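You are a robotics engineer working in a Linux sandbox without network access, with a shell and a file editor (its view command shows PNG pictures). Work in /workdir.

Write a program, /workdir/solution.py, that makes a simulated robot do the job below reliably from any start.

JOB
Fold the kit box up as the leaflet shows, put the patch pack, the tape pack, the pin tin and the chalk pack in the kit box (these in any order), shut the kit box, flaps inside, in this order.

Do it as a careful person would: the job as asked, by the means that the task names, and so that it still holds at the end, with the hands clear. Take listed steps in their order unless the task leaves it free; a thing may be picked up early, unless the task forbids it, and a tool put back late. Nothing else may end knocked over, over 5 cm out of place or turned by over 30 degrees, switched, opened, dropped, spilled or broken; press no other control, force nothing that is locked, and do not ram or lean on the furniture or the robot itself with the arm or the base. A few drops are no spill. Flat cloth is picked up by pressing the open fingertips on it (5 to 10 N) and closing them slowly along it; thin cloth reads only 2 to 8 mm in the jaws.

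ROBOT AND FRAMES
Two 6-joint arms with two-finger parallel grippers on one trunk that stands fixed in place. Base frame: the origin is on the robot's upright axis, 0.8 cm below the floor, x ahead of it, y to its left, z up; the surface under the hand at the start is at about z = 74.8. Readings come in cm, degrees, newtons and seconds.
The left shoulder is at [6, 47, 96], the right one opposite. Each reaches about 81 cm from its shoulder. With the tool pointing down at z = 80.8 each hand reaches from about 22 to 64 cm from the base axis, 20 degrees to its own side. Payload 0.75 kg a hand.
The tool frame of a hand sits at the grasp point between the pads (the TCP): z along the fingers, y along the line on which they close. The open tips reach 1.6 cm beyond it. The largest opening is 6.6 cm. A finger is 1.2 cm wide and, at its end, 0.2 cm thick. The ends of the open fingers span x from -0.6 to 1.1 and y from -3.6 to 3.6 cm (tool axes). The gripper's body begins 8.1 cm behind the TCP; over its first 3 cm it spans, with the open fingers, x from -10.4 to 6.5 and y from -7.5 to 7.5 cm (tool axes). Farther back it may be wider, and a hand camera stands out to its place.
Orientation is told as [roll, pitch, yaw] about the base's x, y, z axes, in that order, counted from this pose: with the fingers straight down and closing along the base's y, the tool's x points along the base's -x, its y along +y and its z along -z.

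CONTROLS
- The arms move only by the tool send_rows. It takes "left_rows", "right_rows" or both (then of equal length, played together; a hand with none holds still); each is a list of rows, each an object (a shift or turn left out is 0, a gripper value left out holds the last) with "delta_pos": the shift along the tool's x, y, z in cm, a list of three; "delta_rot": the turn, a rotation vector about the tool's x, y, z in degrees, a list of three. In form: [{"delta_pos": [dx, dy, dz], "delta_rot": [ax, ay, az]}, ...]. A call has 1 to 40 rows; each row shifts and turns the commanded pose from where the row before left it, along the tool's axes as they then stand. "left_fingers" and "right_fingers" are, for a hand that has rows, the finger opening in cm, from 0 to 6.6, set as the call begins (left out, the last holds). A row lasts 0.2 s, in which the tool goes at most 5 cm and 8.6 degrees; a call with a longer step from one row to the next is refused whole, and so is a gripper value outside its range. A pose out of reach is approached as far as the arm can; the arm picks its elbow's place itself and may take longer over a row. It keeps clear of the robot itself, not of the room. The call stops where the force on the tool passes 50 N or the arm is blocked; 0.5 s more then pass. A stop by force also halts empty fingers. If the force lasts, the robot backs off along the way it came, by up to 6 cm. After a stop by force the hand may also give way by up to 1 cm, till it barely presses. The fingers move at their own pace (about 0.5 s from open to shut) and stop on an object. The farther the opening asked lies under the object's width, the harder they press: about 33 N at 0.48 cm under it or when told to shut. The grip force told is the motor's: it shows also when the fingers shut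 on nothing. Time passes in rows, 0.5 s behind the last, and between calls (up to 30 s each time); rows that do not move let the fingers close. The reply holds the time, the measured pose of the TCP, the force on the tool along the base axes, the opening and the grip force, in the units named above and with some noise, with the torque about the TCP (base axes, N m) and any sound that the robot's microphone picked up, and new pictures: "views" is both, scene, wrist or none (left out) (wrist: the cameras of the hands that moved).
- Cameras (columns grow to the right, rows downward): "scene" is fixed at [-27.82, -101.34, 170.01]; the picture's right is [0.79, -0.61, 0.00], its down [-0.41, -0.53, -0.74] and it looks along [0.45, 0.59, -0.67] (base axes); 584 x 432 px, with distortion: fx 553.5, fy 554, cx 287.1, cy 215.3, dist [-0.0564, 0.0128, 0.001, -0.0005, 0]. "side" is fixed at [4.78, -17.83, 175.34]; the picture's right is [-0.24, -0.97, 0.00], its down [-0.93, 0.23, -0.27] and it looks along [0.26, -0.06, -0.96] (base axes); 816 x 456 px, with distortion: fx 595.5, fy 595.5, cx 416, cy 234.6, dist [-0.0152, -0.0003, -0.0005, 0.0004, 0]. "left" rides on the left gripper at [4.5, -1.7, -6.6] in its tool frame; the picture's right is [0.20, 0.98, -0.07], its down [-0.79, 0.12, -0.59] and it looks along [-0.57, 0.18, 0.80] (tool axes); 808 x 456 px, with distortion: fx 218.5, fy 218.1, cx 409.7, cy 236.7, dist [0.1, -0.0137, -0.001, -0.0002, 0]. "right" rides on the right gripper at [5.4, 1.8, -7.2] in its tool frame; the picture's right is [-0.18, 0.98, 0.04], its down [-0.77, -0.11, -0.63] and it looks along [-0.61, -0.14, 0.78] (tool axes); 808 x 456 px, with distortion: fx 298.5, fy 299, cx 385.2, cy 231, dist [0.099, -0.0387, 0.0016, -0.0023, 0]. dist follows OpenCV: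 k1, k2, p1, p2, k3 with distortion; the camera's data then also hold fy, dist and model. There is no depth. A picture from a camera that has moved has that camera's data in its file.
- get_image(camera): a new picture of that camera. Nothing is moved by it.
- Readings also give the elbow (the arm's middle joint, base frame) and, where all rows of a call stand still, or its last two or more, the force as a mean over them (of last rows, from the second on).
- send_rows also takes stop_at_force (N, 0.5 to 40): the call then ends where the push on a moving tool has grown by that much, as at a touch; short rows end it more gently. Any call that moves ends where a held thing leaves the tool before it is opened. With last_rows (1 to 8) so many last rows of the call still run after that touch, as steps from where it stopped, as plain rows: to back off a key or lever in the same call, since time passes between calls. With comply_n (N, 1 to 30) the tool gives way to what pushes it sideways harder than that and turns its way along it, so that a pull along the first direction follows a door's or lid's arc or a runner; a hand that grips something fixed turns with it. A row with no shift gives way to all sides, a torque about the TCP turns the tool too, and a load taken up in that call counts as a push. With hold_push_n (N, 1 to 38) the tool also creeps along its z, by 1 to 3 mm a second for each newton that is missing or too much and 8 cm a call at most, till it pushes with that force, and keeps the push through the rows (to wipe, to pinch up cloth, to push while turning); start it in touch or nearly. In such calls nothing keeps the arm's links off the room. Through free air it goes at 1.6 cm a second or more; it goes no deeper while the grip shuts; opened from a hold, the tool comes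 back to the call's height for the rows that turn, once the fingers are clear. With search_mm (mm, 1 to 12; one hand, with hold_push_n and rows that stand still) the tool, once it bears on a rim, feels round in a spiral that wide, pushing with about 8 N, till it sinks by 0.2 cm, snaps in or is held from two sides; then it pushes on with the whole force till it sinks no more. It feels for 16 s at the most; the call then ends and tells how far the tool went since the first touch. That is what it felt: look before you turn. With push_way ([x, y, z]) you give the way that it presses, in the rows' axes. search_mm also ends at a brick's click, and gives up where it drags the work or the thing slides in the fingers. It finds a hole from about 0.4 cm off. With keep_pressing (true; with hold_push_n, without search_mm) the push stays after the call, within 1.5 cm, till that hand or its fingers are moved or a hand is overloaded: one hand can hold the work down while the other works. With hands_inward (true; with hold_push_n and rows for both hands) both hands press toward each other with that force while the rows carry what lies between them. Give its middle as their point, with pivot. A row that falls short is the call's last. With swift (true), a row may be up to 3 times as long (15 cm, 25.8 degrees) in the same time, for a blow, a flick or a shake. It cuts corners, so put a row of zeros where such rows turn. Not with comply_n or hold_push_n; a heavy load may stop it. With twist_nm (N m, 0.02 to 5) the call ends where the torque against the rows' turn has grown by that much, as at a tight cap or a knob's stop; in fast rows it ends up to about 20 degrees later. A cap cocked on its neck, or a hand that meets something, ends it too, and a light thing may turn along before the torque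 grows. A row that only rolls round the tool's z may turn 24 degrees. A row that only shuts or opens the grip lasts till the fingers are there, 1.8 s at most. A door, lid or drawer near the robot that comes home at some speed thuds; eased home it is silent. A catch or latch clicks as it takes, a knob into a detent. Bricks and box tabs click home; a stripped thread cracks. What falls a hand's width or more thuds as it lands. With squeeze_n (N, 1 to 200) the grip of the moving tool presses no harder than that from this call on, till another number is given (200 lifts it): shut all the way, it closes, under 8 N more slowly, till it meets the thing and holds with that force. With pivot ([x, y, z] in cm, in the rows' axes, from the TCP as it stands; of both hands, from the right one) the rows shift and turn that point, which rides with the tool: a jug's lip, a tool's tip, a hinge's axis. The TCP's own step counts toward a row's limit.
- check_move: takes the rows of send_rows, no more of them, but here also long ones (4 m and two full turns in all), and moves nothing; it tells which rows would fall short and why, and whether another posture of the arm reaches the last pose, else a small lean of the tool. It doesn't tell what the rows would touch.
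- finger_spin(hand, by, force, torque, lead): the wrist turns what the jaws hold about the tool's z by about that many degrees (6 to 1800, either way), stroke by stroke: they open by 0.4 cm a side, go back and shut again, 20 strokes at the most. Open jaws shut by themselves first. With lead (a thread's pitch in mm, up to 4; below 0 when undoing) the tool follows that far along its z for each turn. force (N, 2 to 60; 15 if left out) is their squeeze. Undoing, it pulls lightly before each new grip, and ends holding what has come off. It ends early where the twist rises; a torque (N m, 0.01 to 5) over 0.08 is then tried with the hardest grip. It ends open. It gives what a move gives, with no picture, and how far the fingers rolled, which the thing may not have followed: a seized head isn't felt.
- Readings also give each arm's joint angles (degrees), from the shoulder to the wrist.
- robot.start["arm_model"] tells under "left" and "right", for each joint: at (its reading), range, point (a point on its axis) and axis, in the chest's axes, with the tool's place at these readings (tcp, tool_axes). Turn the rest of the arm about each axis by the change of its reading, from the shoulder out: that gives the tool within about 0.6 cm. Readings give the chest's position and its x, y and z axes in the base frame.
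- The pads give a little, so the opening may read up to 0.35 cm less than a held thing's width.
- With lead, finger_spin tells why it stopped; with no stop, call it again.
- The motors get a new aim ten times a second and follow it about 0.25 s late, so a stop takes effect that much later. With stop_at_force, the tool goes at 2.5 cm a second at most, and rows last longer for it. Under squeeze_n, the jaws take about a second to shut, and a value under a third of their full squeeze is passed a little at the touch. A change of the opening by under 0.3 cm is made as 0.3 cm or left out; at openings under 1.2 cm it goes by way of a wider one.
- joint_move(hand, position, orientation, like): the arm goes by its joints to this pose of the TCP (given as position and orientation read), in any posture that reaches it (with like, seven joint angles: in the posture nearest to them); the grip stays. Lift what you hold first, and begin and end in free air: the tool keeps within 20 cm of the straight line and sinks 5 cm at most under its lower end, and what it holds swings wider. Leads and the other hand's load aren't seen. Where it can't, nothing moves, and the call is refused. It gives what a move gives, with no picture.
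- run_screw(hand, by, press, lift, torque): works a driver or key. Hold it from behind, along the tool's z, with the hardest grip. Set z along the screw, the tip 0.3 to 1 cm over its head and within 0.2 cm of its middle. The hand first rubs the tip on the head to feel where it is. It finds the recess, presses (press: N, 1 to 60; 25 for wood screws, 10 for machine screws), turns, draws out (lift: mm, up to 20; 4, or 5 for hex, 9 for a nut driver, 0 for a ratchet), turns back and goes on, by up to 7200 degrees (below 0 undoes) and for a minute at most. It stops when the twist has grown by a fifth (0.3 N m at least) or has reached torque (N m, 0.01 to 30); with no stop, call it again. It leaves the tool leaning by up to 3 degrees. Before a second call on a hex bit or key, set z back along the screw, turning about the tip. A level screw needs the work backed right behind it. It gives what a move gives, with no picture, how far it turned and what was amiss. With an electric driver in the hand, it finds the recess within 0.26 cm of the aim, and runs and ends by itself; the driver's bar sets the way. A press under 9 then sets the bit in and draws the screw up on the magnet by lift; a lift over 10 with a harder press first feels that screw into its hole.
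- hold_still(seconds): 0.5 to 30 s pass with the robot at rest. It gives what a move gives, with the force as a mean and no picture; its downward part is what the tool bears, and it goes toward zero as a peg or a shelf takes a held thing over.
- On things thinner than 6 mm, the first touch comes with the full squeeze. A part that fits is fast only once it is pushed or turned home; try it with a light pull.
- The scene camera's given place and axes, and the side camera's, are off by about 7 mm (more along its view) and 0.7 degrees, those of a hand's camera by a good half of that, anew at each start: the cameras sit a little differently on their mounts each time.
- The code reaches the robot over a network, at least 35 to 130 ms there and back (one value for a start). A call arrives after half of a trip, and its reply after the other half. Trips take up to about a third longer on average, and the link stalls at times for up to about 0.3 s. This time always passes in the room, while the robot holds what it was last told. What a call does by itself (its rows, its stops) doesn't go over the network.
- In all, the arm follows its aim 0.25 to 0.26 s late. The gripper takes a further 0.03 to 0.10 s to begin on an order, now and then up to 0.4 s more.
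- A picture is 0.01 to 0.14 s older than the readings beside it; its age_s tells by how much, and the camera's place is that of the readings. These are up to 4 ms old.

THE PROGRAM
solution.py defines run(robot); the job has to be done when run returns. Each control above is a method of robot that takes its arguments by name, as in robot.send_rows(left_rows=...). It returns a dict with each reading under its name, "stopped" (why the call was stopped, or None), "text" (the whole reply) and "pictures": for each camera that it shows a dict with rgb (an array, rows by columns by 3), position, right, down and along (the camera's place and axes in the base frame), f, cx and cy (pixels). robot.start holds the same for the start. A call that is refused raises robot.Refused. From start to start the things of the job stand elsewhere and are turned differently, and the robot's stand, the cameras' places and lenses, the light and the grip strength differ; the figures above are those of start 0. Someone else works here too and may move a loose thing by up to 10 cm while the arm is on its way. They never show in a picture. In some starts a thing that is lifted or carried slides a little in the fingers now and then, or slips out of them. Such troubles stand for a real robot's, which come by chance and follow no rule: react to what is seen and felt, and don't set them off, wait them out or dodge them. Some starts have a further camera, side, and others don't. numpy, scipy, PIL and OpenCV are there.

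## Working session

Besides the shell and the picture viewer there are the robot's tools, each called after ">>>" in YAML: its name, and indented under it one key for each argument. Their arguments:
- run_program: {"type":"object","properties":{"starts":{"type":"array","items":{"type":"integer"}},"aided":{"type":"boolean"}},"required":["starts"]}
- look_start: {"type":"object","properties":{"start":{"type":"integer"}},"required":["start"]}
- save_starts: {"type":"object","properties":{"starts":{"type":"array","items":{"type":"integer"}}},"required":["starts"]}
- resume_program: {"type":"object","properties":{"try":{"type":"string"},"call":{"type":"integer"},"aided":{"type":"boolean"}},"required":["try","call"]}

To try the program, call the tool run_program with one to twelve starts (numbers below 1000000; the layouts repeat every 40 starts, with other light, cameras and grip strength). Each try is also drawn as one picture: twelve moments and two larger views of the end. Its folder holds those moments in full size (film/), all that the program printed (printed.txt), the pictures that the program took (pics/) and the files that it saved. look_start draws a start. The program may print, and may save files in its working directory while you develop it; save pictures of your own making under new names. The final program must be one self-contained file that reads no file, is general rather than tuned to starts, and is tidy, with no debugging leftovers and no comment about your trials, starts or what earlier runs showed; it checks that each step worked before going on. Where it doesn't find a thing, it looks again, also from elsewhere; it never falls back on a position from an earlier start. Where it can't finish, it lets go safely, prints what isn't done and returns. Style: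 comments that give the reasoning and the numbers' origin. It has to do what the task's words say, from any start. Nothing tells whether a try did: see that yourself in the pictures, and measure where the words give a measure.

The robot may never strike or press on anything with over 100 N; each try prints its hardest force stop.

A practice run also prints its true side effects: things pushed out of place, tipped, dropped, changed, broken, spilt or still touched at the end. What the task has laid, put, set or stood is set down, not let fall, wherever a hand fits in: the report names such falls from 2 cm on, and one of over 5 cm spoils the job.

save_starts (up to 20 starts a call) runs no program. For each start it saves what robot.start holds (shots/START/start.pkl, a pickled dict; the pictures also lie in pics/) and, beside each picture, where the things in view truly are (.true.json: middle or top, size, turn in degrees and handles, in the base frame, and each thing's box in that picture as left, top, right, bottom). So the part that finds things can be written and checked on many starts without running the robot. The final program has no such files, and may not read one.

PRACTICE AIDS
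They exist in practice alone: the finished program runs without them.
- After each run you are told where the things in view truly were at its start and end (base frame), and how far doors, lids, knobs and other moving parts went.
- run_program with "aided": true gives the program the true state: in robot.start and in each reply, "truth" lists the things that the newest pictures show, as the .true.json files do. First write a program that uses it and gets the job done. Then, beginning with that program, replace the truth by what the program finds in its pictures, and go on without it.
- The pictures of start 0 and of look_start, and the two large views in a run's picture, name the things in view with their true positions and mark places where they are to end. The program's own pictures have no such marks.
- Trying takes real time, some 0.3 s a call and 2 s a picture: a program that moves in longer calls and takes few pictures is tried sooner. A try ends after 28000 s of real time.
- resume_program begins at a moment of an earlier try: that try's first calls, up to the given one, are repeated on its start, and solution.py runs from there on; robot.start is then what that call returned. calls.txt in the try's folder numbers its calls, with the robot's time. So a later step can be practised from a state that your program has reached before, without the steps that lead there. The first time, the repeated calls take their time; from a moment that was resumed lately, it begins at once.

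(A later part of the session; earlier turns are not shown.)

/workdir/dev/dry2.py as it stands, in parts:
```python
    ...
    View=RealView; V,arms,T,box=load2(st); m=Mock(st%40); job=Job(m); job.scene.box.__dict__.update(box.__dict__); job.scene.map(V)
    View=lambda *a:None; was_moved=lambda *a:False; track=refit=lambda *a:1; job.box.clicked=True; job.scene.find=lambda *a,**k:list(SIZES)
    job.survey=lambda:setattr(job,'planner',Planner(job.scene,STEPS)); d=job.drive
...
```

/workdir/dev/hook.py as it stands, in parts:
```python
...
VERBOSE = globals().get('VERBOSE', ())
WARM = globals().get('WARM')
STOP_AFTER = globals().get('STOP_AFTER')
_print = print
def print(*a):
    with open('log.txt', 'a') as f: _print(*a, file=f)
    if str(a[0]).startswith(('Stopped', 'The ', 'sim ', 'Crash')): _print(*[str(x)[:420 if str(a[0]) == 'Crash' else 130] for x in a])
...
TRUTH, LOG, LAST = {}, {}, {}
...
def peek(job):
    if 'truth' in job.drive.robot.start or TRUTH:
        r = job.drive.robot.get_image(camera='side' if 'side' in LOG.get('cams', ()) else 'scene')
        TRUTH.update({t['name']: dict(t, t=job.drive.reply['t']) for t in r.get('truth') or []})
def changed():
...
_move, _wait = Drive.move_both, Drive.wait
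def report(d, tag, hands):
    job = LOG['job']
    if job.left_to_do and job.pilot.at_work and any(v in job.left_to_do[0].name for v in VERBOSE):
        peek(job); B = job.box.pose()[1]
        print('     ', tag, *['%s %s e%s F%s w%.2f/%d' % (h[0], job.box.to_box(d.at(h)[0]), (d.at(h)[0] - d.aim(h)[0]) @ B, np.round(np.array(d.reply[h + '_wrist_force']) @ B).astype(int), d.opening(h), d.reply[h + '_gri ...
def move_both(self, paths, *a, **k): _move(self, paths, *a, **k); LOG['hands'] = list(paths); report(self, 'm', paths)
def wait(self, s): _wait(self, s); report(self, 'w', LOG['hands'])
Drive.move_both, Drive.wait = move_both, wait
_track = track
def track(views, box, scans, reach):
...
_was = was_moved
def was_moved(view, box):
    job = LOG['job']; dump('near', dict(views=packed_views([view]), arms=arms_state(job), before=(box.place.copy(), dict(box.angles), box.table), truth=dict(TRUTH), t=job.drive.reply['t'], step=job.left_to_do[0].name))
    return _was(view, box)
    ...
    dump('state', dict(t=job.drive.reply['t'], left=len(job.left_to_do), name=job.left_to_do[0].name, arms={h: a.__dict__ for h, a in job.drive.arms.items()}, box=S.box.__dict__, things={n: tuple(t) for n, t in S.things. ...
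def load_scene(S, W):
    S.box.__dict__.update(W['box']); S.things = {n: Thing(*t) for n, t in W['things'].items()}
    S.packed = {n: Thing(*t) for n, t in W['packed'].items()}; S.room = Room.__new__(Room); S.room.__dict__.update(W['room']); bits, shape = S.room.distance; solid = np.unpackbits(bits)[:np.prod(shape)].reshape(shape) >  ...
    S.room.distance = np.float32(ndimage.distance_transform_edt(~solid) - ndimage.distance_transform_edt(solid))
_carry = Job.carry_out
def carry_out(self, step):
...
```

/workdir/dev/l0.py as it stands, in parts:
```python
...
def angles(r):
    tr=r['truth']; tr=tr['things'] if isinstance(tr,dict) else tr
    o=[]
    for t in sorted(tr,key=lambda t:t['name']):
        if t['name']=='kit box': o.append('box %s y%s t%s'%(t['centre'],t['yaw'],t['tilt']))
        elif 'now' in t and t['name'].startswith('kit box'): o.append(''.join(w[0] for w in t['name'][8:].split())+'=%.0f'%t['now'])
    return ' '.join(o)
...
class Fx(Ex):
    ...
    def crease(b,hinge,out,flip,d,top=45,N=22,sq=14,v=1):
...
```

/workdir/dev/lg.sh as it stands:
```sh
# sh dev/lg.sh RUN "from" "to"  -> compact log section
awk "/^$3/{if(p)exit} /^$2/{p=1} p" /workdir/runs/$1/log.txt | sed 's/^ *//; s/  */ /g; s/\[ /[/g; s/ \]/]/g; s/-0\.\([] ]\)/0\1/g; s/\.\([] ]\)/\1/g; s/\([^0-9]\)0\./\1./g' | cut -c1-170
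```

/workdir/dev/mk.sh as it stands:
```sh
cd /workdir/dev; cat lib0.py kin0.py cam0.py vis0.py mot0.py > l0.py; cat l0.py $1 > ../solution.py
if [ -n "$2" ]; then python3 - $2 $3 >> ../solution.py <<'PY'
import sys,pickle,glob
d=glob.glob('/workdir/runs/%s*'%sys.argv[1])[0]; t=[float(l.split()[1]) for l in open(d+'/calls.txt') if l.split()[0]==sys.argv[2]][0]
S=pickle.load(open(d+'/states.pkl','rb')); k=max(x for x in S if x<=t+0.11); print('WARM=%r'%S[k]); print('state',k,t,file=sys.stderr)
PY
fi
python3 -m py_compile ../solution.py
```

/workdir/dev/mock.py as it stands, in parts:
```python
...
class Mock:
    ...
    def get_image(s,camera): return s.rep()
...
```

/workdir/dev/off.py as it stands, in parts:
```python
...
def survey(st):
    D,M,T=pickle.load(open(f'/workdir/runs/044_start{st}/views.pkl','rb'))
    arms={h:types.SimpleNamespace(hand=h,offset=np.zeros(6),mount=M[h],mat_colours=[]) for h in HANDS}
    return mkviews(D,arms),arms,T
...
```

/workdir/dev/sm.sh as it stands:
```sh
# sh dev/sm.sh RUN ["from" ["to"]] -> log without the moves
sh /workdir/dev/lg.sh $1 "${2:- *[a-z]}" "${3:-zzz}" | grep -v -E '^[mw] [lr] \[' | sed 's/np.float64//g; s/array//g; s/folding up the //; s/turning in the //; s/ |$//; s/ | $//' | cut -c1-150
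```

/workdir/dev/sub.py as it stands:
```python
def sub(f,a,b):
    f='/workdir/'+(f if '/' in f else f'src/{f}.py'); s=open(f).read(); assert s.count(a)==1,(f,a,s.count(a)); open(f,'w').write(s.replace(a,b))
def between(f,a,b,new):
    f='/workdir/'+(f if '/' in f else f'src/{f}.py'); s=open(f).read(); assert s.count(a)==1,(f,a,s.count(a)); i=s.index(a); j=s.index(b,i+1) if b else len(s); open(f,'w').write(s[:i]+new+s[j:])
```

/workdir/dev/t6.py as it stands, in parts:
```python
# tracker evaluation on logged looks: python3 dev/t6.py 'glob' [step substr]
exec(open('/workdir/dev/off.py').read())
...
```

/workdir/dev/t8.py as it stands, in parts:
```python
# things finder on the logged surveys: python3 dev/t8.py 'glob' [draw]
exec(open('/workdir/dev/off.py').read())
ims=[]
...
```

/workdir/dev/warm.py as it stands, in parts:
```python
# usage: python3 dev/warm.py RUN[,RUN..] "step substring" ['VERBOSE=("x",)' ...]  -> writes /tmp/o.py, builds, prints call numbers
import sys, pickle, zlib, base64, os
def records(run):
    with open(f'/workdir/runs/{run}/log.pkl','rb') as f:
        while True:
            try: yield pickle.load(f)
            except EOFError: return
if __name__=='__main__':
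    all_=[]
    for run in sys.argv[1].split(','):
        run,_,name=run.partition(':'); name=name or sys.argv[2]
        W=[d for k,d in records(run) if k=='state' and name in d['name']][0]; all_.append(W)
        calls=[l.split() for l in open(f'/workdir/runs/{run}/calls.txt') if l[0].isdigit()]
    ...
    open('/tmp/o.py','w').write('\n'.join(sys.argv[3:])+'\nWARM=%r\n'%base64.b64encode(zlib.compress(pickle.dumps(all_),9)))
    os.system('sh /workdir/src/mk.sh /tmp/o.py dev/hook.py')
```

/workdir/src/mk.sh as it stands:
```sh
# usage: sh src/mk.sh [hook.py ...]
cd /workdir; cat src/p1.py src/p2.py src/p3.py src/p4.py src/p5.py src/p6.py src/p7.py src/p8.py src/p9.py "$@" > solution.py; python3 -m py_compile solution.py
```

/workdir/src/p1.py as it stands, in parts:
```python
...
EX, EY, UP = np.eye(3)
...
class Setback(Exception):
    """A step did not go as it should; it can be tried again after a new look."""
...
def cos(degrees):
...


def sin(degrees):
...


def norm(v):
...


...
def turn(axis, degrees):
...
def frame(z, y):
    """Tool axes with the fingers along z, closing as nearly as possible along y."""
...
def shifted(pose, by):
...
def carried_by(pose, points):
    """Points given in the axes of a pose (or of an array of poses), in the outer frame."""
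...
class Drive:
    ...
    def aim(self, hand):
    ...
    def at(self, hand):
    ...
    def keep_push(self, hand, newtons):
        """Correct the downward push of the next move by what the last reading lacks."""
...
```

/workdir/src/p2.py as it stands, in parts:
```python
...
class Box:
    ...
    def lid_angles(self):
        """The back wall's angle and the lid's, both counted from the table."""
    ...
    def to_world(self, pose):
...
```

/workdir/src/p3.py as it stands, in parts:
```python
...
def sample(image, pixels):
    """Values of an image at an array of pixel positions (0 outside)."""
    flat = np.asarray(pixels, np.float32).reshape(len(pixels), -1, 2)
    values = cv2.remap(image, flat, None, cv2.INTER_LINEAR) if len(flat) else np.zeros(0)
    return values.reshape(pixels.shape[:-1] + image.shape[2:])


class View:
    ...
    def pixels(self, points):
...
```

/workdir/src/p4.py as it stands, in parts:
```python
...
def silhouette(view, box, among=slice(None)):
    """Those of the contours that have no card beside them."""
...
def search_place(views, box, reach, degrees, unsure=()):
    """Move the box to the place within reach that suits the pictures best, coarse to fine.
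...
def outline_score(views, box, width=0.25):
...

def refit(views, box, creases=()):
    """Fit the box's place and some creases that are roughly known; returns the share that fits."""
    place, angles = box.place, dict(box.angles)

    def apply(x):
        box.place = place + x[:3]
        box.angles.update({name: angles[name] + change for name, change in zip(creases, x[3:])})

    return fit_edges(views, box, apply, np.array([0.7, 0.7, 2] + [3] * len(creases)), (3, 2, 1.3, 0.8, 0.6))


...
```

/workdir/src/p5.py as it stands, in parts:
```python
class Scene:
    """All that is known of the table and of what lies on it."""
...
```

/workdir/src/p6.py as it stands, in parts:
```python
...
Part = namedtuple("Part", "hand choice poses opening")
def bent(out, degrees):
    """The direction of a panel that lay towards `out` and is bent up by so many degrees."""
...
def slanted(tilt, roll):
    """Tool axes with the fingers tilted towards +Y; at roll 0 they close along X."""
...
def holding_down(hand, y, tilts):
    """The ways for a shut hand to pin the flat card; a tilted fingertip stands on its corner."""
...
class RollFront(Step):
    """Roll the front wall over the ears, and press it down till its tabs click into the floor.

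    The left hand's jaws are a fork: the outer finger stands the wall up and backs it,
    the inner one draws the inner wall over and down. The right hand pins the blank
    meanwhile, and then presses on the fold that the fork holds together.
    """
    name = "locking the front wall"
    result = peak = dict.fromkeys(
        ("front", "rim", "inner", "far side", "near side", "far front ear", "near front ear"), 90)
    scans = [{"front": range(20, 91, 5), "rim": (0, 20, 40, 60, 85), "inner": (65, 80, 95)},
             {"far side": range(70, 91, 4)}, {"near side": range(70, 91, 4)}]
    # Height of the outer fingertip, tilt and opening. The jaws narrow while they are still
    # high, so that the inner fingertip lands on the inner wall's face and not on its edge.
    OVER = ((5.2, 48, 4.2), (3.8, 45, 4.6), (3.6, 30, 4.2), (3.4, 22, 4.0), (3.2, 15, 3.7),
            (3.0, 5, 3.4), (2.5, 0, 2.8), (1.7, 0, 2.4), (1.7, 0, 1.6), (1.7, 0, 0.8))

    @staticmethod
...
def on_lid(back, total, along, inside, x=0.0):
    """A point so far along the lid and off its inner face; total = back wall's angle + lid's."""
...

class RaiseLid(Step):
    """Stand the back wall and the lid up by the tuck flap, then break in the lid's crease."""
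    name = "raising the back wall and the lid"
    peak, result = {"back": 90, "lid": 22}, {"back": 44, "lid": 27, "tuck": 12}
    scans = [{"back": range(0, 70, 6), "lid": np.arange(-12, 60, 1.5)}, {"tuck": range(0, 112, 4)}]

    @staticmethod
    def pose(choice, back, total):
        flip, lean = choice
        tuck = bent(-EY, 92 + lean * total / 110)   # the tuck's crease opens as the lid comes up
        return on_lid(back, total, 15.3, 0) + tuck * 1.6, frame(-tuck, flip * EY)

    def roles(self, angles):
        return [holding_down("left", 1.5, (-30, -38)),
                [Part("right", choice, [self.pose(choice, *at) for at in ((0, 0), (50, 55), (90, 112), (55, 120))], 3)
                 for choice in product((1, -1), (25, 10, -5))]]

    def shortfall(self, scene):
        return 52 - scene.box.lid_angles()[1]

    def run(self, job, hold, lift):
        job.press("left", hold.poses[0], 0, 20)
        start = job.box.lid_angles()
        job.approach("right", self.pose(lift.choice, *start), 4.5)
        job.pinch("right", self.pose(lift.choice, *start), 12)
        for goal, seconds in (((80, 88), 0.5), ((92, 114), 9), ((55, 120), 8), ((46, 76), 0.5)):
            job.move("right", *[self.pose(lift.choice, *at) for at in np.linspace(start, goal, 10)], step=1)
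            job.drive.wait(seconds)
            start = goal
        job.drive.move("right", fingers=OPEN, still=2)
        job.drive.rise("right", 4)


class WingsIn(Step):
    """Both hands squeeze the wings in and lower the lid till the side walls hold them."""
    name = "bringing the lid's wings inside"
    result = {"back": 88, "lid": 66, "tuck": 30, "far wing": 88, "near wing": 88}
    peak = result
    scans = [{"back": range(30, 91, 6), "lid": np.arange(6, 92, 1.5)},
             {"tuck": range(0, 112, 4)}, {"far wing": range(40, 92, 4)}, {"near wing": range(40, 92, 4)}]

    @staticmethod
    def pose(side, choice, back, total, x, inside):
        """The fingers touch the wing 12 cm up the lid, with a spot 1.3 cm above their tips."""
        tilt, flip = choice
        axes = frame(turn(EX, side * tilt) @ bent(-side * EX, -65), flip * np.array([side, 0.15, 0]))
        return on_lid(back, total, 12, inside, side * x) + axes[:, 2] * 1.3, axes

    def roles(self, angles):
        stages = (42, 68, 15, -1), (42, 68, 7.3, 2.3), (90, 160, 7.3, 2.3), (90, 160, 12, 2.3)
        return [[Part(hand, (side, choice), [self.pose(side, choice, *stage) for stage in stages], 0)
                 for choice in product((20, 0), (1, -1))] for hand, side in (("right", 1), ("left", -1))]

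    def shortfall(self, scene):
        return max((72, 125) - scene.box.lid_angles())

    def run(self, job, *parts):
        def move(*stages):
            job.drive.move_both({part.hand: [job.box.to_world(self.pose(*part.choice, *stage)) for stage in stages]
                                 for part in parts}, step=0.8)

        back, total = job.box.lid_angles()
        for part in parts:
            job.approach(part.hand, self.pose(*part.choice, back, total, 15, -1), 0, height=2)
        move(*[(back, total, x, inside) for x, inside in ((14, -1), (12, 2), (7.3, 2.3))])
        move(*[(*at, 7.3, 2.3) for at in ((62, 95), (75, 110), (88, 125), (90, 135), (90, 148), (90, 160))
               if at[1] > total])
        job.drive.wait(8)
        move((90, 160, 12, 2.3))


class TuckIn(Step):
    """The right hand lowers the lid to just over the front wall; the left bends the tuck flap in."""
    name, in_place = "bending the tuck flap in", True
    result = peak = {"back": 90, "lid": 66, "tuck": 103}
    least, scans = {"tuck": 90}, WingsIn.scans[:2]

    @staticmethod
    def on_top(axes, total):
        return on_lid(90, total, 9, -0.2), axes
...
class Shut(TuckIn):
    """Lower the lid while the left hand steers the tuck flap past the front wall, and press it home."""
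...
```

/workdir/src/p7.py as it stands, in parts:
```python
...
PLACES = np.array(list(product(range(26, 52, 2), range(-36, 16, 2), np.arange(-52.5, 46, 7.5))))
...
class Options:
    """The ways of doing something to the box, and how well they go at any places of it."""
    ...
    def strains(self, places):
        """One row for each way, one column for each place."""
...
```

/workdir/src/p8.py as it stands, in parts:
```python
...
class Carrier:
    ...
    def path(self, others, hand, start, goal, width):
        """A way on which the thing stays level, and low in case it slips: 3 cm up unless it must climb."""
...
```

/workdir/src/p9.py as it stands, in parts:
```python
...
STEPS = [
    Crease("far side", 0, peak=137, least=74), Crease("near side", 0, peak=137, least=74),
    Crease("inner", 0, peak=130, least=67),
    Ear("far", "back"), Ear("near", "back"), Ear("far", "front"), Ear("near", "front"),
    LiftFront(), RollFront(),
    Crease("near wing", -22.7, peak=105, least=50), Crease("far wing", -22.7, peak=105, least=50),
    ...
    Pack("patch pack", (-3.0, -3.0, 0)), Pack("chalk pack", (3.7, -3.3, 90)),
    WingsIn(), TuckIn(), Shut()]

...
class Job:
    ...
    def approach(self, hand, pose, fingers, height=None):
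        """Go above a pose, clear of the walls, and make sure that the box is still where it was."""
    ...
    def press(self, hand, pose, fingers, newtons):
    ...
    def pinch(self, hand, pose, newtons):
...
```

View /workdir/pics/m.png

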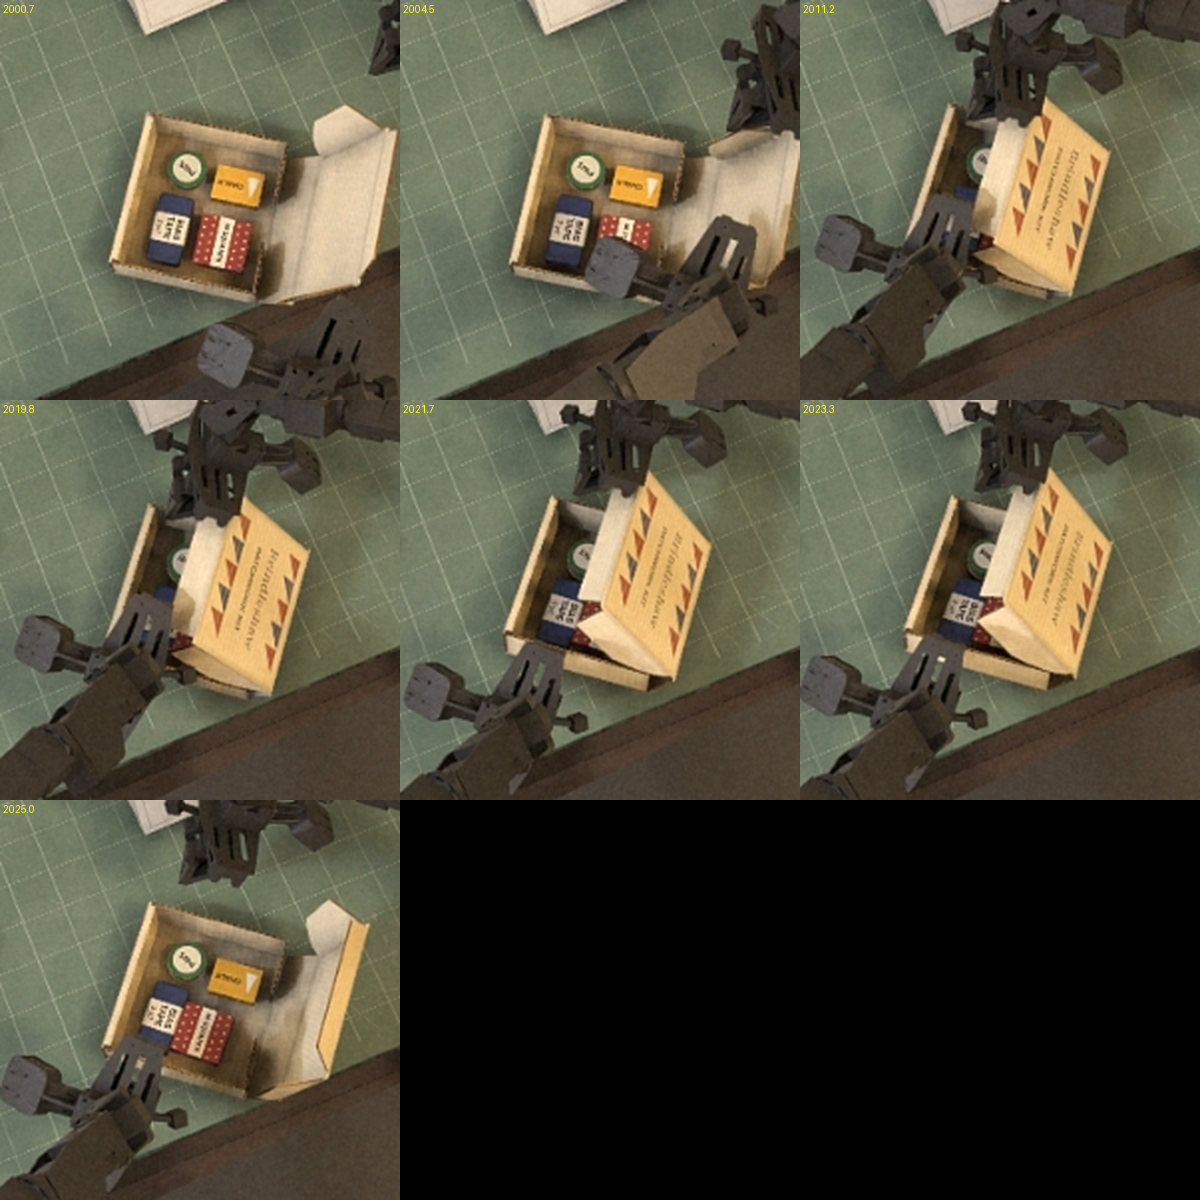

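```bash
cd /workdir
python3 - <<'E'
import sys; sys.path.insert(0,'dev')
from sub import *
between('p6','class WingsIn(Step):','class TuckIn(Step):','''class WingsIn(Step):
    """Both hands squeeze the wings in and lower the lid till the side walls hold them."""
    name = "bringing the lid's wings inside"
    result = {"back": 88, "lid": 66, "tuck": 30, "far wing": 88, "near wing": 88}
    peak = result
    scans = [{"back": range(30, 91, 6), "lid": np.arange(6, 92, 1.5)},
             {"tuck": range(0, 112, 4)}, {"far wing": range(40, 92, 4)}, {"near wing": range(40, 92, 4)}]

    @staticmethod
    def pose(side, choice, back, total, x, inside, along=10.5):
        tilt, flip = choice
        axes = frame(turn(EX, side * tilt) @ bent(-side * EX, -62), flip * np.array([side, 0.15, 0]))
        return on_lid(back, total, along, inside, side * x), axes

    def roles(self, angles):
        stages = (42, 68, 14, 0), (42, 68, 7.8, 2.2), (90, 158, 7.8, 2.2), (90, 158, 12, 2.2)
        return [[Part(hand, (side, choice), [self.pose(side, choice, *stage) for stage in stages], 0)
                 for choice in product((20, 0), (1, -1))] for hand, side in (("right", 1), ("left", -1))]

    def shortfall(self, scene):
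        return max((72, 125) - scene.box.lid_angles())

    def run(self, job, *parts):
        def move(*stages):
            job.drive.move_both({part.hand: [job.box.to_world(self.pose(*part.choice, *stage)) for stage in stages]
                                 for part in parts}, step=0.5)

        back, total = job.box.lid_angles()
        for part in parts:
            job.approach(part.hand, self.pose(*part.choice, back, total, 14, 0), 0, height=2)
        move((back, total, 12, 1.9), (back, total, 10, 1.9))
        for part in parts:
            job.drive.arms[part.hand].force = job.box.pose()[1] @ EX * -2.5 * part.choice[0]
        move((back, total, 7.8, 2.2))
        # The wings pass the back ears only with the back wall upright: keep drawing the lid outwards.
        move(*[(back, total, 7.8, 2.2, 10.5 + pull) for back, total, pull in (
            (70, 90, 0), (90, 108, 0.2), (90, 120, 0.4), (90, 132, 0.7), (90, 145, 1), (90, 158, 1.2))])
        job.drive.wait(8)
        for part in parts:
            job.drive.arms[part.hand].force = np.zeros(3)
        move((90, 158, 12, 2.2, 11.7))


''')
sub('dev/hook.py',"""        r = job.drive.robot.get_image(camera='side' if 'side' in LOG.get('cams', ()) else 'scene')
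        TRUTH.update({t['name']: dict(t, t=job.drive.reply['t']) for t in r.get('truth') or []})""",
"""        for cam in [c for c in ('side', 'scene') if c in LOG.get('cams', ('scene',))][:2 if FINE else 1]:
            r = job.drive.robot.get_image(camera=cam)
            TRUTH.update({t['name']: dict(t, t=job.drive.reply['t']) for t in r.get('truth') or []})""")
sub('dev/hook.py',"def move_both(self, paths, *a, **k): _move(self, paths, *a, **k); LOG['hands'] = list(paths); report(self, 'm', paths)",
"""def move_both(self, paths, *a, **k):
    n = len(next(iter(paths.values()))); fine = LOG['job'].left_to_do and any(v in LOG['job'].left_to_do[0].name for v in FINE) and n < 9
    for part in [{h: p[i:i + 1] for h, p in paths.items()} for i in range(n)] if fine and n else [paths]:
        _move(self, part, *a, **k); LOG['hands'] = list(paths); report(self, 'm', paths)""")
sub('dev/hook.py',"WARM = globals().get('WARM')","WARM = globals().get('WARM')\nFINE = globals().get('FINE', ())")
E
python3 dev/warm.py 053_start130 "bringing" 'VERBOSE=("ing",)' 'FINE=("bringing",)'; python3 - <<'E'
import sys; sys.path.insert(0,'/workdir/dev')
from warm import records
for k,d in records('053_start130'):
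    if k=='look' and d['t']>1960:
        for n in ('kit box','kit box back wall','kit box lid','kit box left back ear','kit box left lid wing'): print(d['truth'][n])
        break
E
```

```text
053_start130 call 1388 t 1938.4 bringing the lid's wings inside
{'name': 'kit box', 'centre': [35.6, -1.7, 74.0], 'size': [17.3, 16.3, 0.3], 'yaw': 142.0, 'tilt': 0, 'foot_top_z': [73.8, 74.1], 't': 1964.2}
{'name': 'kit box back wall', 'centre': [29.4, -9.7, 75.8], 'moves': 'turns', 'axis': [-0.79, 0.61, 0.0], 'pivot': [30.6, -8.1, 74.0], 'now': 42.3, 'shut_open': [90.0, 0.0], 't': 1953.5}
{'name': 'kit box lid', 'centre': [26.4, -13.5, 84.7], 'moves': 'turns', 'axis': [-0.79, 0.61, 0.0], 'pivot': [28.2, -11.2, 77.5], 'now': 26.0, 'shut_open': [90.0, 0.0], 't': 1956.8}
{'name': 'kit box left back ear', 'centre': [35.4, -11.4, 76.7], 'handles': [[33.6, -10.0, 75.7]], 'moves': 'turns', 'axis': [-0.02, 0.01, -1.0], 'pivot': [37.7, -13.2, 76.7], 'now': 90.1, 'shut_open': [90.0, 0.0], 't': 1964.2}
{'name': 'kit box left lid wing', 'centre': [34.6, -17.8, 85.7], 'handles': [[35.7, -17.5, 87.4]], 'moves': 'turns', 'axis': [-0.23, -0.29, 0.93], 'pivot': [32.9, -18.5, 84.7], 'now': 63.8, 'shut_open': [90.0, 0.0], 't': 1956.8}
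```

>>> resume_program:
  try: "053_start130"
  call: 1388
  aided: true

```text
start 130: the program ran to its end; ended at 2486 s after 575 calls; force stops 0; side effects: none; picture: runs/054_start130/film.png
truly, at the start (base frame, cm): kit box middle [41.6, -17.6, 74.0], turned 172.0 degrees; patch pack middle [37.7, 22.1, 74.8], turned -26.0 degrees; kit box inside top [41.6, -17.7, 74.1], turned 172.0 degrees; tape pack middle [41.1, 5.8, 74.7], turned -18.0 degrees; pin tin middle [31.1, 10.8, 74.8], turned 168.0 degrees; chalk pack middle [52.2, 15.4, 74.7], turned -151.0 degrees; side wall middle [48.5, 29.4, 79.7], turned -142.0 degrees; side wall middle [53.0, 33.0, 79.7], turned -142.0 degrees; slotted block middle [50.7, 31.2, 75.0], turned -142.0 degrees; kit box right front ear middle [31.8, -5.4, 74.0], turned to -0.0 degrees (shut 90.0, open 0.0); kit box right side middle [30.4, -16.0, 74.0], turned to -0.0 degrees (shut 90.0, open 0.0); kit box front wall middle [43.1, -6.8, 74.0], turned to -0.0 degrees (shut 90.0, open 0.0); kit box wall top middle [43.5, -3.9, 74.0], turned to -0.0 degrees (shut 90.0, open 0.0); reel rod middle [47.2, 47.8, 81.0], turned 87.0 degrees; kit box inner wall middle [43.9, -1.0, 74.0], turned to -0.0 degrees (shut 90.0, open 0.0); kit box right back ear middle [28.9, -26.7, 74.0], turned to 0.0 degrees (shut 90.0, open 0.0)
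truly, at the end (base frame, cm): kit box middle [36.8, -3.8, 74.0], turned 147.0 degrees; rod collar middle [29.3, 48.4, 74.3], turned 135.0 degrees; rod collar middle [34.9, 48.0, 74.3], turned 102.0 degrees; reel rod middle [47.2, 47.8, 81.0], turned 87.0 degrees; side wall middle [48.5, 29.4, 79.7], turned -142.0 degrees; side wall middle [53.0, 33.0, 79.7], turned -142.0 degrees; slotted block middle [50.7, 31.2, 75.0], turned -142.0 degrees; reel rod middle [56.5, 47.3, 81.0], turned 87.0 degrees; rod block middle [51.9, 47.6, 75.3], turned -93.0 degrees; kit box left back ear middle [37.3, -13.5, 76.7], turned to 89.9 degrees (shut 90.0, open 0.0); kit box back wall middle [32.2, -10.7, 76.6], turned to 86.7 degrees (shut 90.0, open 0.0); kit box lid flap middle [41.5, 3.3, 83.3], turned to 14.6 degrees (shut 90.0, open 0.0)
truly, parts that move: kit box right front ear turns from 90 (shut) to 0 (open) degrees: -0 at the start, -14 to 157.9 on the way, 89.9 at the end; kit box right side turns from 90 (shut) to 0 (open) degrees: -0 at the start, -0 to 141.4 on the way, 88.5 at the end; kit box front wall turns from 90 (shut) to 0 (open) degrees: -0 at the start, -0.1 to 94.2 on the way, 89.7 at the end; kit box wall top turns from 90 (shut) to 0 (open) degrees: -0 at the start, -0.2 to 81.6 on the way, 76.1 at the end; kit box inner wall turns from 90 (shut) to 0 (open) degrees: -0 at the start, -0 to 130.4 on the way, 102.9 at the end; kit box right back ear turns from 90 (shut) to 0 (open) degrees: 0 at the start, -13.9 to 156.1 on the way, 89.9 at the end; kit box back wall turns from 90 (shut) to 0 (open) degrees: -0 at the start, -1.2 to 90.5 on the way, 86.7 at the end; kit box left front ear turns from 90 (shut) to 0 (open) degrees: -0 at the start, -18.8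 to 158.4 on the way, 89.9 at the end
Stopped: bending the tuck flap in did not succeed. Not done: bending the tuck flap in; shutting the lid.
sim 2485 real 644
```

```bash
cd /workdir && sh dev/lg.sh 054_start130 "bringing" "zzz" | sed -n '8,62p'; sh dev/sm.sh 054_start130 bending | tail -22
```

```text
m l [.1 7.9 3.1] e[.1 0 -.2] F[4 -2 0] w2.84/0 
m l [.2 7.8 4.7] e[.2 -.1 0] F[1 1 -3] w2.84/0 
m l [.1 7.8 6.2] e[.1 -.1 .1] F[0 0 -3] w2.84/0 
m l [.2 7.8 7.6] e[.2 -.1 0] F[-1 0 -4] w2.84/0 
m l [.1 7.9 9] e[.1 0 0] F[0 0 -3] w2.84/0 
[1968] look .52 [38 -3.9 -30.9] d[0 .1 -.9] | li=26 tu=12 fw=63 nw=64
m l [-14.2 -14.6 16] e[-.2 -.1 -.1] F[0 -1 2] w.00/26 
m r [12.1 -12.8 14.6] e[.1 -.1 -.1] F[1 0 2] w.00/24 l [-12 -12.7 14.6] e[0 -.1 -.1] F[1 -1 1] w.00/26 
m r [10.4 -12.8 14.7] e[.4 -.1 .1] F[4 3 -1] w.00/25 l [-10.1 -12.7 14.4] e[-.1 0 -.2] F[-4 5 -2] w.00/25 fw=66
m r [8 -12.5 14.8] e[.2 -.1 .1] F[6 3 1] w.00/25 l [-7.8 -12.3 14.6] e[0 .1 -.2] F[-6 5 0] w.00/25 fw=97 nw=96
m r [7.7 -7.9 15.5] e[-.1 -.1 -.1] F[0 -4 0] w.00/25 l [-7.9 -7.6 15.4] e[-.1 .1 -.2] F[2 -5 -2] w.00/25 ba=56
m r [7.8 -2.9 14.8] e[0 -.1 -.1] F[-1 -5 0] w.00/25 l [-7.8 -2.7 14.9] e[0 0 0] F[2 -4 0] w.00/25 ba=72 li=30
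m r [7.8 -.9 13.6] e[0 -.1 -.2] F[-1 -7 0] w.00/25 l [-7.9 -.8 13.7] e[-.1 0 -.1] F[2 -4 1] w.00/25 ba=79
m r [7.9 .8 12.2] e[.1 -.1 -.1] F[0 -6 2] w.00/25 l [-7.9 .7 12.4] e[-.1 -.2 .1] F[2 -5 -1] w.00/25 ba=81 li=37
m r [8 2.7 10.2] e[.2 .2 0] F[-1 -6 0] w.00/25 l [-8 2.3 10.4] e[-.2 -.3 .1] F[-1 -1 3] w.00/25 li=46 fw=94
m r [8 3.6 7.9] e[.2 0 .1] F[0 -6 2] w.00/25 l [-8 3.4 7.9] e[-.2 -.1 .1] F[-2 -1 4] w.00/26 li=58
w r [8 3.6 7.9] e[.2 .1 .1] F[1 -5 2] w.00/26 l [-8 3.5 7.9] e[-.2 -.1 .1] F[-2 0 2] w.00/26 
m r [11.9 3.3 7.7] e[-.1 -.2 -.1] F[-5 -8 1] w.00/25 l [-12 3.5 7.9] e[0 0 .1] F[4 -4 -2] w.00/25 fw=86 nw=86
m r [12 3.3 7.7] e[0 -.2 -.1] F[-4 -7 0] w.00/25 
m r [12 3.4 8.3] e[0 -.1 0] F[2 2 -3] w.00/25 
m r [12.1 3.5 8.9] e[.1 0 .1] F[2 4 -2] w.00/25 
m r [12 3.4 9.2] e[0 -.2 -.1] F[1 2 -3] w.00/25 
m r [12 3.4 9.7] e[0 -.2 -.1] F[0 0 -3] w.00/25 
m l [-12 3.5 7.9] e[0 0 .1] F[5 -2 -2] w.00/26 
m l [-12.1 3.6 8.2] e[-.1 .1 0] F[0 0 -3] w.00/25 
m l [-12.1 3.6 8.8] e[-.1 .1 0] F[0 0 -3] w.00/25 
m l [-12.1 3.6 9.3] e[-.1 .1 0] F[-1 1 -3] w.00/26 
m l [-12.1 3.7 9.7] e[-.1 .1 -.1] F[0 1 -2] w.00/26 
[2028] look .50 [37.4 -3.4 -33.9] d[-.6 .4 -3] ba=83(81) li=51(52) tu=21(12) fw=40(84) nw=87(84) |
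bending the tuck flap in
m r [0 -2.8 12.7] e[0 -.1 0] F[-1 1 2] w.07/0 
m r [0 .2 9.6] e[0 .2 .3] F[0 -4 4] w.11/1 ba=90 li=63
m l [-.1 7.6 17.4] e[-.1 0 0] F[-7 0 0] w2.90/0 
the box was moved
m r [-2.7 .5 11.1] e[.1 -.2 -.2] F[1 0 -3] w.00/25 
m l [-6.3 7.4 19.4] e[0 0 -.1] F[2 0 -3] w2.90/0 
[2060] look .15 [36.8 -4.4 -52.5] d[-1.4 1.8 7.7] ba=93(90) li=91(64) tu=20(12) |
[2074] look .11 [36.8 -4.4 -52.1] d[-1.5 1.9 8.1] ba=91(90) li=91(64) tu=3(12) |
[2074] look6 .27 [36 -2.1 -37.5] d[-2.3 4.1 22.7] ba=90(90) li=41(64) tu=23(12) |
[2074] look13 .29 [36.1 -2.1 -37.6] d[-2.2 4.1 22.6] ba=90(90) li=60(64) tu=19(12) |
the box was moved
m r [-2.4 -2.7 18.7] e[0 -.1 -.1] F[0 0 -3] w.00/0 
[2102] look .63 [37.5 -3.2 -34.6] d[-.1 .6 1] ba=90(90) li=63(64) tu=14(12) |
m r [-.1 -.8 10.3] e[-.1 -.2 0] F[0 1 1] w.00/0 
m r [0 -.2 9.3] e[0 -.2 0] F[0 -7 3] w.00/0 
m l [-.1 7.5 17.5] e[-.1 .1 -.1] F[-7 0 0] w3.01/0 
m l [0 7.5 13.5] e[0 .1 -.1] F[0 -1 2] w3.01/0 
w l [0 7.5 13.5] e[0 .1 -.1] F[0 0 0] w3.01/0 
m l [0 7.5 13.4] e[0 -.2 0] F[1 -1 1] w3.01/0 
w l [0 7.5 13.4] e[0 -.2 0] F[1 0 1] w3.01/0 
m l [0 8 12.8] e[0 .1 -.2] F[1 1 2] w3.01/0 
w l [0 8 12.7] e[0 .1 -.2] F[2 1 1] w3.01/0 
m l [0 8.2 12.8] e[0 0 .2] F[1 0 1] w3.01/0 
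w l [0 8.2 12.7] e[0 .1 .2] F[1 -1 1] w3.01/0 
m l [0 8.2 12.4] e[0 -.1 .2] F[1 0 2] w3.01/0 tu=16
bending the tuck flap in
the box was moved
[2060] look .15 [36.8 -4.4 -52.5] d[-1.4 1.8 7.7] ba=93(90) li=91(64) tu=20(12)
[2074] look .11 [36.8 -4.4 -52.1] d[-1.5 1.9 8.1] ba=91(90) li=91(64) tu=3(12)
[2074] look6 .27 [36 -2.1 -37.5] d[-2.3 4.1 22.7] ba=90(90) li=41(64) tu=23(12)
[2074] look13 .29 [36.1 -2.1 -37.6] d[-2.2 4.1 22.6] ba=90(90) li=60(64) tu=19(12)
the box was moved
[2102] look .63 [37.5 -3.2 -34.6] d[-.1 .6 1] ba=90(90) li=63(64) tu=14(12)
[2207] look .48 [37.3 -3.6 -34.3] d[-.2 -.4 .3] ba=87(89) li=87(68) tu=7(14)
[2315] look .42 [37.6 -3.6 -34.1] d[.3 .1 .2] ba=80(86) li=93(77) tu=76(14)
[2328] look .64 [37.4 -3.4 -34.1] d[.1 .2 .2] ba=80(86) li=82(77) tu=14(14)
[2328] look6 .63 [37.4 -3.4 -34.1] d[.1 .2 .2] ba=80(86) li=82(77) tu=15(14)
[2328] look13 .63 [37.4 -3.4 -34.1] d[.1 .2 .2] ba=80(86) li=82(77) tu=14(14)
[2446] look .34 [37.6 -3.5 -32.8] d[.1 -.1 1.3] ba=91(86) li=91(78) tu=76(14)
[2460] look .65 [37.3 -3.5 -33.6] d[-.1 -.1 .5] ba=81(86) li=82(78) tu=14(14)
[2460] look6 .66 [37.3 -3.5 -33.6] d[-.1 -.1 .5] ba=81(86) li=82(78) tu=14(14)
[2460] look13 .65 [37.3 -3.5 -33.6] d[-.1 -.1 .5] ba=81(86) li=82(78) tu=14(14)
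Stopped: bending the tuck flap in did not succeed Not done: bending the tuck flap in; shutting the lid.
sim 2485 real 644
```

```bash
cd /workdir
grep -h -A4 "folding up the tuck" runs/05[03]*/log.txt >/dev/null; for r in runs/053*; do sh dev/sm.sh $(basename $r) "folding up the tuck" "raising" | grep -o 'tu=[0-9()?]*' | tr '\n' ' '; echo; done
python3 - <<'E'
import sys; sys.path.insert(0,'dev')
from sub import *
between('p6','class RaiseLid(Step):','class WingsIn(Step):','''class RaiseLid(Step):
    """Stand the back wall and the lid up by a wing, then break in the lid's crease."""
    name = "raising the back wall and the lid"
    peak, result = {"back": 90, "lid": 20}, {"back": 44, "lid": 27}
    scans = [{"back": range(0, 70, 6), "lid": np.arange(-12, 60, 1.5)}]

    @staticmethod
    def pose(choice, back, total, out=3.3):
        """The hand turns with the lid till it leans `most` degrees; then the wing turns between the pads."""
        side, flip, most = choice
        along = bent(-EY, total)
        across = side * EX * cos(68) + bent(-EY, total + 90) * sin(68)
        slant = min(55, most - total)
        axes = frame(-along * cos(slant) - across * sin(slant), flip * np.cross(along, across))
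        return on_lid(back, total, 12.1, 0, side * 8.2) + across * out + axes[:, 2], axes

    def roles(self, angles):
        return [holding_down("left", 1.5, (-30, -38)),
                [Part("right", choice, [self.pose(choice, *at) for at in ((0, 0), (35, 52), (90, 110), (50, 112))], 3)
                 for choice in product((1, -1), (1, -1), (110, 98))]]

    def shortfall(self, scene):
        return 52 - scene.box.lid_angles()[1]

    def run(self, job, hold, lift):
        job.press("left", hold.poses[0], 0, 20)
        start = job.box.lid_angles()
        job.approach("right", self.pose(lift.choice, *start), 4, height=6)
        job.pinch("right", self.pose(lift.choice, *start), 8)
        for goal, seconds in (((10, 28), 0.5), ((92, 109), 9), ((50, 112), 8), ((45, 74), 0.5)):
            job.move("right", *[self.pose(lift.choice, *at) for at in np.linspace(start, goal, 8)], step=1)
            job.drive.wait(seconds)
            start = goal
        job.drive.move("right", fingers=3, still=2)
        job.move("right", self.pose(lift.choice, *start, out=8))


''')
sub('p6','''result = {"back": 88, "lid": 66, "tuck": 30, "far wing": 88, "near wing": 88}''','''result = {"back": 86, "lid": 58, "far wing": 86, "near wing": 86}''')
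between('p6','class TuckIn(Step):',None,'''class Shut(Step):
    """Lower the lid while the left hand steers the tuck flap past the front wall, and press it home."""
    name, in_place = "shutting the lid", True
    result = peak = {"back": 89, "lid": 91}
    scans = WingsIn.scans[:1]

    @staticmethod
    def on_top(axes, total):
        return on_lid(90, total, 9, -0.2), axes

    @staticmethod
    def on_tuck(axes, total, tuck):
        """Half a finger's thickness makes 12 degrees at the middle of the flap."""
        return on_lid(90, total, 15.35 + 2.45 * cos(tuck - 12), 2.45 * sin(tuck - 12)), axes

    def roles(self, angles):
        tops = [slanted(tilt, roll) for tilt, roll in product((20, 35), (0, 70, 110, 180, 250, 290))]
        return [[Part("right", axes, [self.on_top(axes, total) for total in (130, 182)], 0) for axes in tops],
                [Part("left", axes, [self.on_tuck(axes, 157, 50), self.on_tuck(axes, 168, 108)], 3)
                 for axes in (slanted(-55, 180), slanted(-55, 0))]]

    def shortfall(self, scene):
        return 175 - scene.box.lid_angles()[1]

    def run(self, job, top, tuck):
        drive, start = job.drive, min(job.box.lid_angles()[1] - 8, 157)
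        job.approach("right", self.on_top(top.choice, start), 0, height=4)
        job.move("right", *[self.on_top(top.choice, total) for total in np.linspace(start, 157, 4)], step=0.5)
        if job.box.lid_angles()[1] < 168:   # from 163 degrees on, the flap's edge is below the wall's top
            job.box.angles.update(back=90, lid=67)
            job.approach("left", self.on_tuck(tuck.choice, 157, 50), 3, height=4)
            job.move("left", *[self.on_tuck(tuck.choice, 157, angle) for angle in (50, 80, 108)], step=0.5)
            drive.move_both({"left": [job.box.to_world(self.on_tuck(tuck.choice, 168, 108))],
                             "right": [job.box.to_world(self.on_top(top.choice, 168))]}, step=0.4)
            if drive.at("right")[0][2] - drive.aim("right")[0][2] > 0.5:
                raise Setback("the tuck flap stands on the front wall")
            job.move("left", shifted(self.on_tuck(tuck.choice, 168, 108), EY * 7 + UP * 6))
        job.move("right", *[self.on_top(top.choice, total) for total in (168, 174, 180, 184)], step=0.3)
        drive.keep_push("right", 10)
        drive.move("right")
        drive.wait(12)


''')
sub('p9',"WingsIn(), TuckIn(), Shut()]","WingsIn(), Shut()]")
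sub('p3','''    flat = np.asarray(pixels, np.float32).reshape(len(pixels), -1, 2)
    values = cv2.remap(image, flat, None, cv2.INTER_LINEAR) if len(flat) else np.zeros(0)
    return values.reshape(pixels.shape[:-1] + image.shape[2:])''','''    shape = pixels.shape[:-1] + image.shape[2:]
    if not pixels.size:
        return np.zeros(shape)
    return cv2.remap(image, np.float32(pixels).reshape(len(pixels), -1, 2), None, cv2.INTER_LINEAR).reshape(shape)''')
between('p4','def was_moved(view, box):','def refit(','''def seems_moved(view, box):
    """Whether a view shows the box clearly better at some other place than at the known one."""
    here, score = box.place, outline_score([view], box, 0.6)
    outline = view.pixels(carried_by(box.pose(), silhouette(view, box)[1]))
    if score > 0.22 * sample(view.clear, outline).sum():
        return False
    search_place([view], box, 12, 30)
    better = outline_score([view], box, 0.6) > 2 * score + 12 and norm((box.place - here) * (1, 1, 0.2)) > 1.5
    box.place = here
    return better


''')
import re
for f in ('src/p8.py','src/p9.py','dev/hook.py'):
    s=open(f).read(); open(f,'w').write(s.replace('was_moved','seems_moved'))
E
grep -n "was_moved\|TuckIn" dev/*.py dev/*.sh | cut -c1-120; cat dev/dry.sh dev/dry2.py | cut -c1-220
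```

```text
tu=39(38) tu=98(94) 
tu=38(37) tu=95(94) tu=103(102) 

tu=38(37) tu=95(93) tu=105(103) 


tu=37(38) tu=95(95) tu=103(103) 
dev/dry2.py:7:    View=lambda *a:None; was_moved=lambda *a:False; track=refit=lambda *a:1; job.box.clicked=True; job.sce
cd /workdir; (python3 dev/dry2.py 40 53 44 > /tmp/a.txt 2>&1 & python3 dev/dry2.py 66 74 51 > /tmp/b.txt 2>&1; wait); cat /tmp/a.txt /tmp/b.txt | sed 's/setting the \([a-z]*\) [a-z]* aside; /\1 /g' | cut -c1-450
# kinematic dry run of the whole job on stored surveys
exec(open('/workdir/dev/t2.py').read().split("if __name__")[0]); load2=load
exec(open('/workdir/dev/mock.py').read().split("if __name__")[0])
RealView=View; JOINT_BAND=JOINT_BAND_PER_LOAD=JOINT_GIVE=JOINT_SAG=np.zeros(6)
for st in [int(a) for a in sys.argv[1:]] or ST:
    View=RealView; V,arms,T,box=load2(st); m=Mock(st%40); job=Job(m); job.scene.box.__dict__.update(box.__dict__); job.scene.map(V)
    View=lambda *a:None; was_moved=lambda *a:False; track=refit=lambda *a:1; job.box.clicked=True; job.scene.find=lambda *a,**k:list(SIZES)
    job.survey=lambda:setattr(job,'planner',Planner(job.scene,STEPS)); d=job.drive
    d.push=lambda h:-d.arms[h].force[2]/0.7
    def opening(h):
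        w=d.reply[h+'_opening']; f=sys._getframe(1)
        while f and f.f_code.co_name=='<listcomp>': f=f.f_back
        if w<0.3 and f.f_code.co_name=='lever': return 6.2
        if w<0.3 and 'width' in f.f_locals: return f.f_locals['width']
        return w
    d.opening=opening; t0=time.time(); out=[]; pr=print; print=lambda *a:out.append(' '.join(map(str,a)))
    try: job.run()
    except Setback as e: print('  FAIL',e)
    print=pr; print(st,m.n,'calls',int(m.t),'s cpu',int(time.time()-t0)); print('  ',''.join(o.strip()+'; ' if o.startswith(' ') else '<'+''.join(x[:2] for x in o.split()[-2:])+'>' for o in out if 'moving the box' not in
```

```bash
cd /workdir && sed -i 's/was_moved/seems_moved/' dev/dry2.py && cat > dev/t10.py <<'E'
# best places / strains of steps for logged states: python3 dev/t10.py 'glob' "step substr" ...
exec(open('/workdir/dev/off.py').read())
H=open('/workdir/dev/hook.py').read(); exec(H[H.index('def load_scene'):H.index('_carry = ')])
def state(run,name):
    W=[d for k,d in records(run) if k=='state' and name in d['name']]
    W=W[0] if W else [d for k,d in records(run) if k=='state'][0]
    S=Scene(); load_scene(S,W); return S,W
if __name__=='__main__':
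  for run in sorted(os.path.basename(p) for g in sys.argv[1].split(',') for p in glob.glob('/workdir/runs/'+g)):
    try: S,W=state(run,'far side')
    except IndexError: continue
    A=dict(S.box.angles); out=[]
    for st in STEPS:
        if any(x in st.name for x in sys.argv[2:]):
            O=Options(S.room,st.roles(A),A,st.peak); M=O.strains(PLACES); i=M.min(0).argmin(); way=O.ways[M[:,i].argmin()]
            out.append('%s %.1f@%s n%d %s'%(st.name[:5],M.min(),PLACES[i].round().astype(int).tolist(),(M.min(0)<M.min()+4).sum(),[p.choice for p in way if isinstance(p.choice,tuple)] if 'rais' in st.name else ''))
        A={**A,**st.result}
    print(run[-3:],*out)
E
python3 dev/t10.py '053*,050_start4*,050_start10*' raising bringing shutting tuck
```

```text
105 foldi 0.0@[32, 0, 8] n794  raisi 0.0@[30, -14, 0] n141 [(1, 1, 110)] bring 0.0@[36, -16, -52] n207  shutt 0.0@[30, -24, -8] n901 
t43 foldi 0.0@[34, -6, 0] n1154  raisi 0.0@[32, -12, 0] n262 [(1, 1, 110)] bring 0.0@[42, -14, -52] n193  shutt 0.0@[30, -22, -8] n960 
t48 foldi 0.0@[30, -2, 8] n1118  raisi 0.0@[30, -14, 0] n215 [(1, 1, 110)] bring 0.0@[38, -16, -52] n177  shutt 0.0@[30, -24, -8] n810 
123 foldi 0.0@[34, -6, 0] n1106  raisi 0.0@[32, -12, 0] n265 [(1, 1, 110)] bring 0.0@[42, -14, -52] n173  shutt 0.0@[30, -22, -8] n862 
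124 foldi 0.0@[36, 6, 0] n998  raisi 0.1@[38, -12, 8] n183 [(1, 1, 98)] bring 0.0@[40, -14, -52] n157  shutt 0.0@[38, -20, 0] n626 
125 foldi 0.0@[30, 10, 8] n1061  raisi 0.0@[34, -12, 8] n314 [(1, 1, 98)] bring 0.0@[36, -14, -52] n230  shutt 0.0@[32, 6, -52] n953 
126 foldi 0.0@[46, -20, -22] n631  raisi 2.0@[34, -16, 8] n16 [(1, 1, 110)] bring 0.0@[48, -12, -52] n20  shutt 0.0@[32, -24, 0] n124 
129 foldi 0.0@[30, -2, 8] n1094  raisi 0.0@[30, -14, 8] n280 [(1, 1, 110)] bring 0.0@[42, -14, -52] n145  shutt 0.0@[30, -20, 0] n671 
130 foldi 0.0@[34, -6, 0] n1097  raisi 0.0@[34, -12, 0] n228 [(1, 1, 110)] bring 0.0@[42, -14, -52] n210  shutt 0.0@[32, -24, 0] n778 
```

```bash
cd /workdir && (sh dev/dry.sh > /tmp/dry.txt 2>&1 &) ; python3 dev/warm.py 053_start130,053_start126 "raising" 'VERBOSE=("raising","bringing","shutting")' 'FINE=("raising",)'
```

```text
053_start130 call 1226 t 1699.4 raising the back wall and the lid
053_start126 call 1497 t 2193.9 raising the back wall and the lid
```

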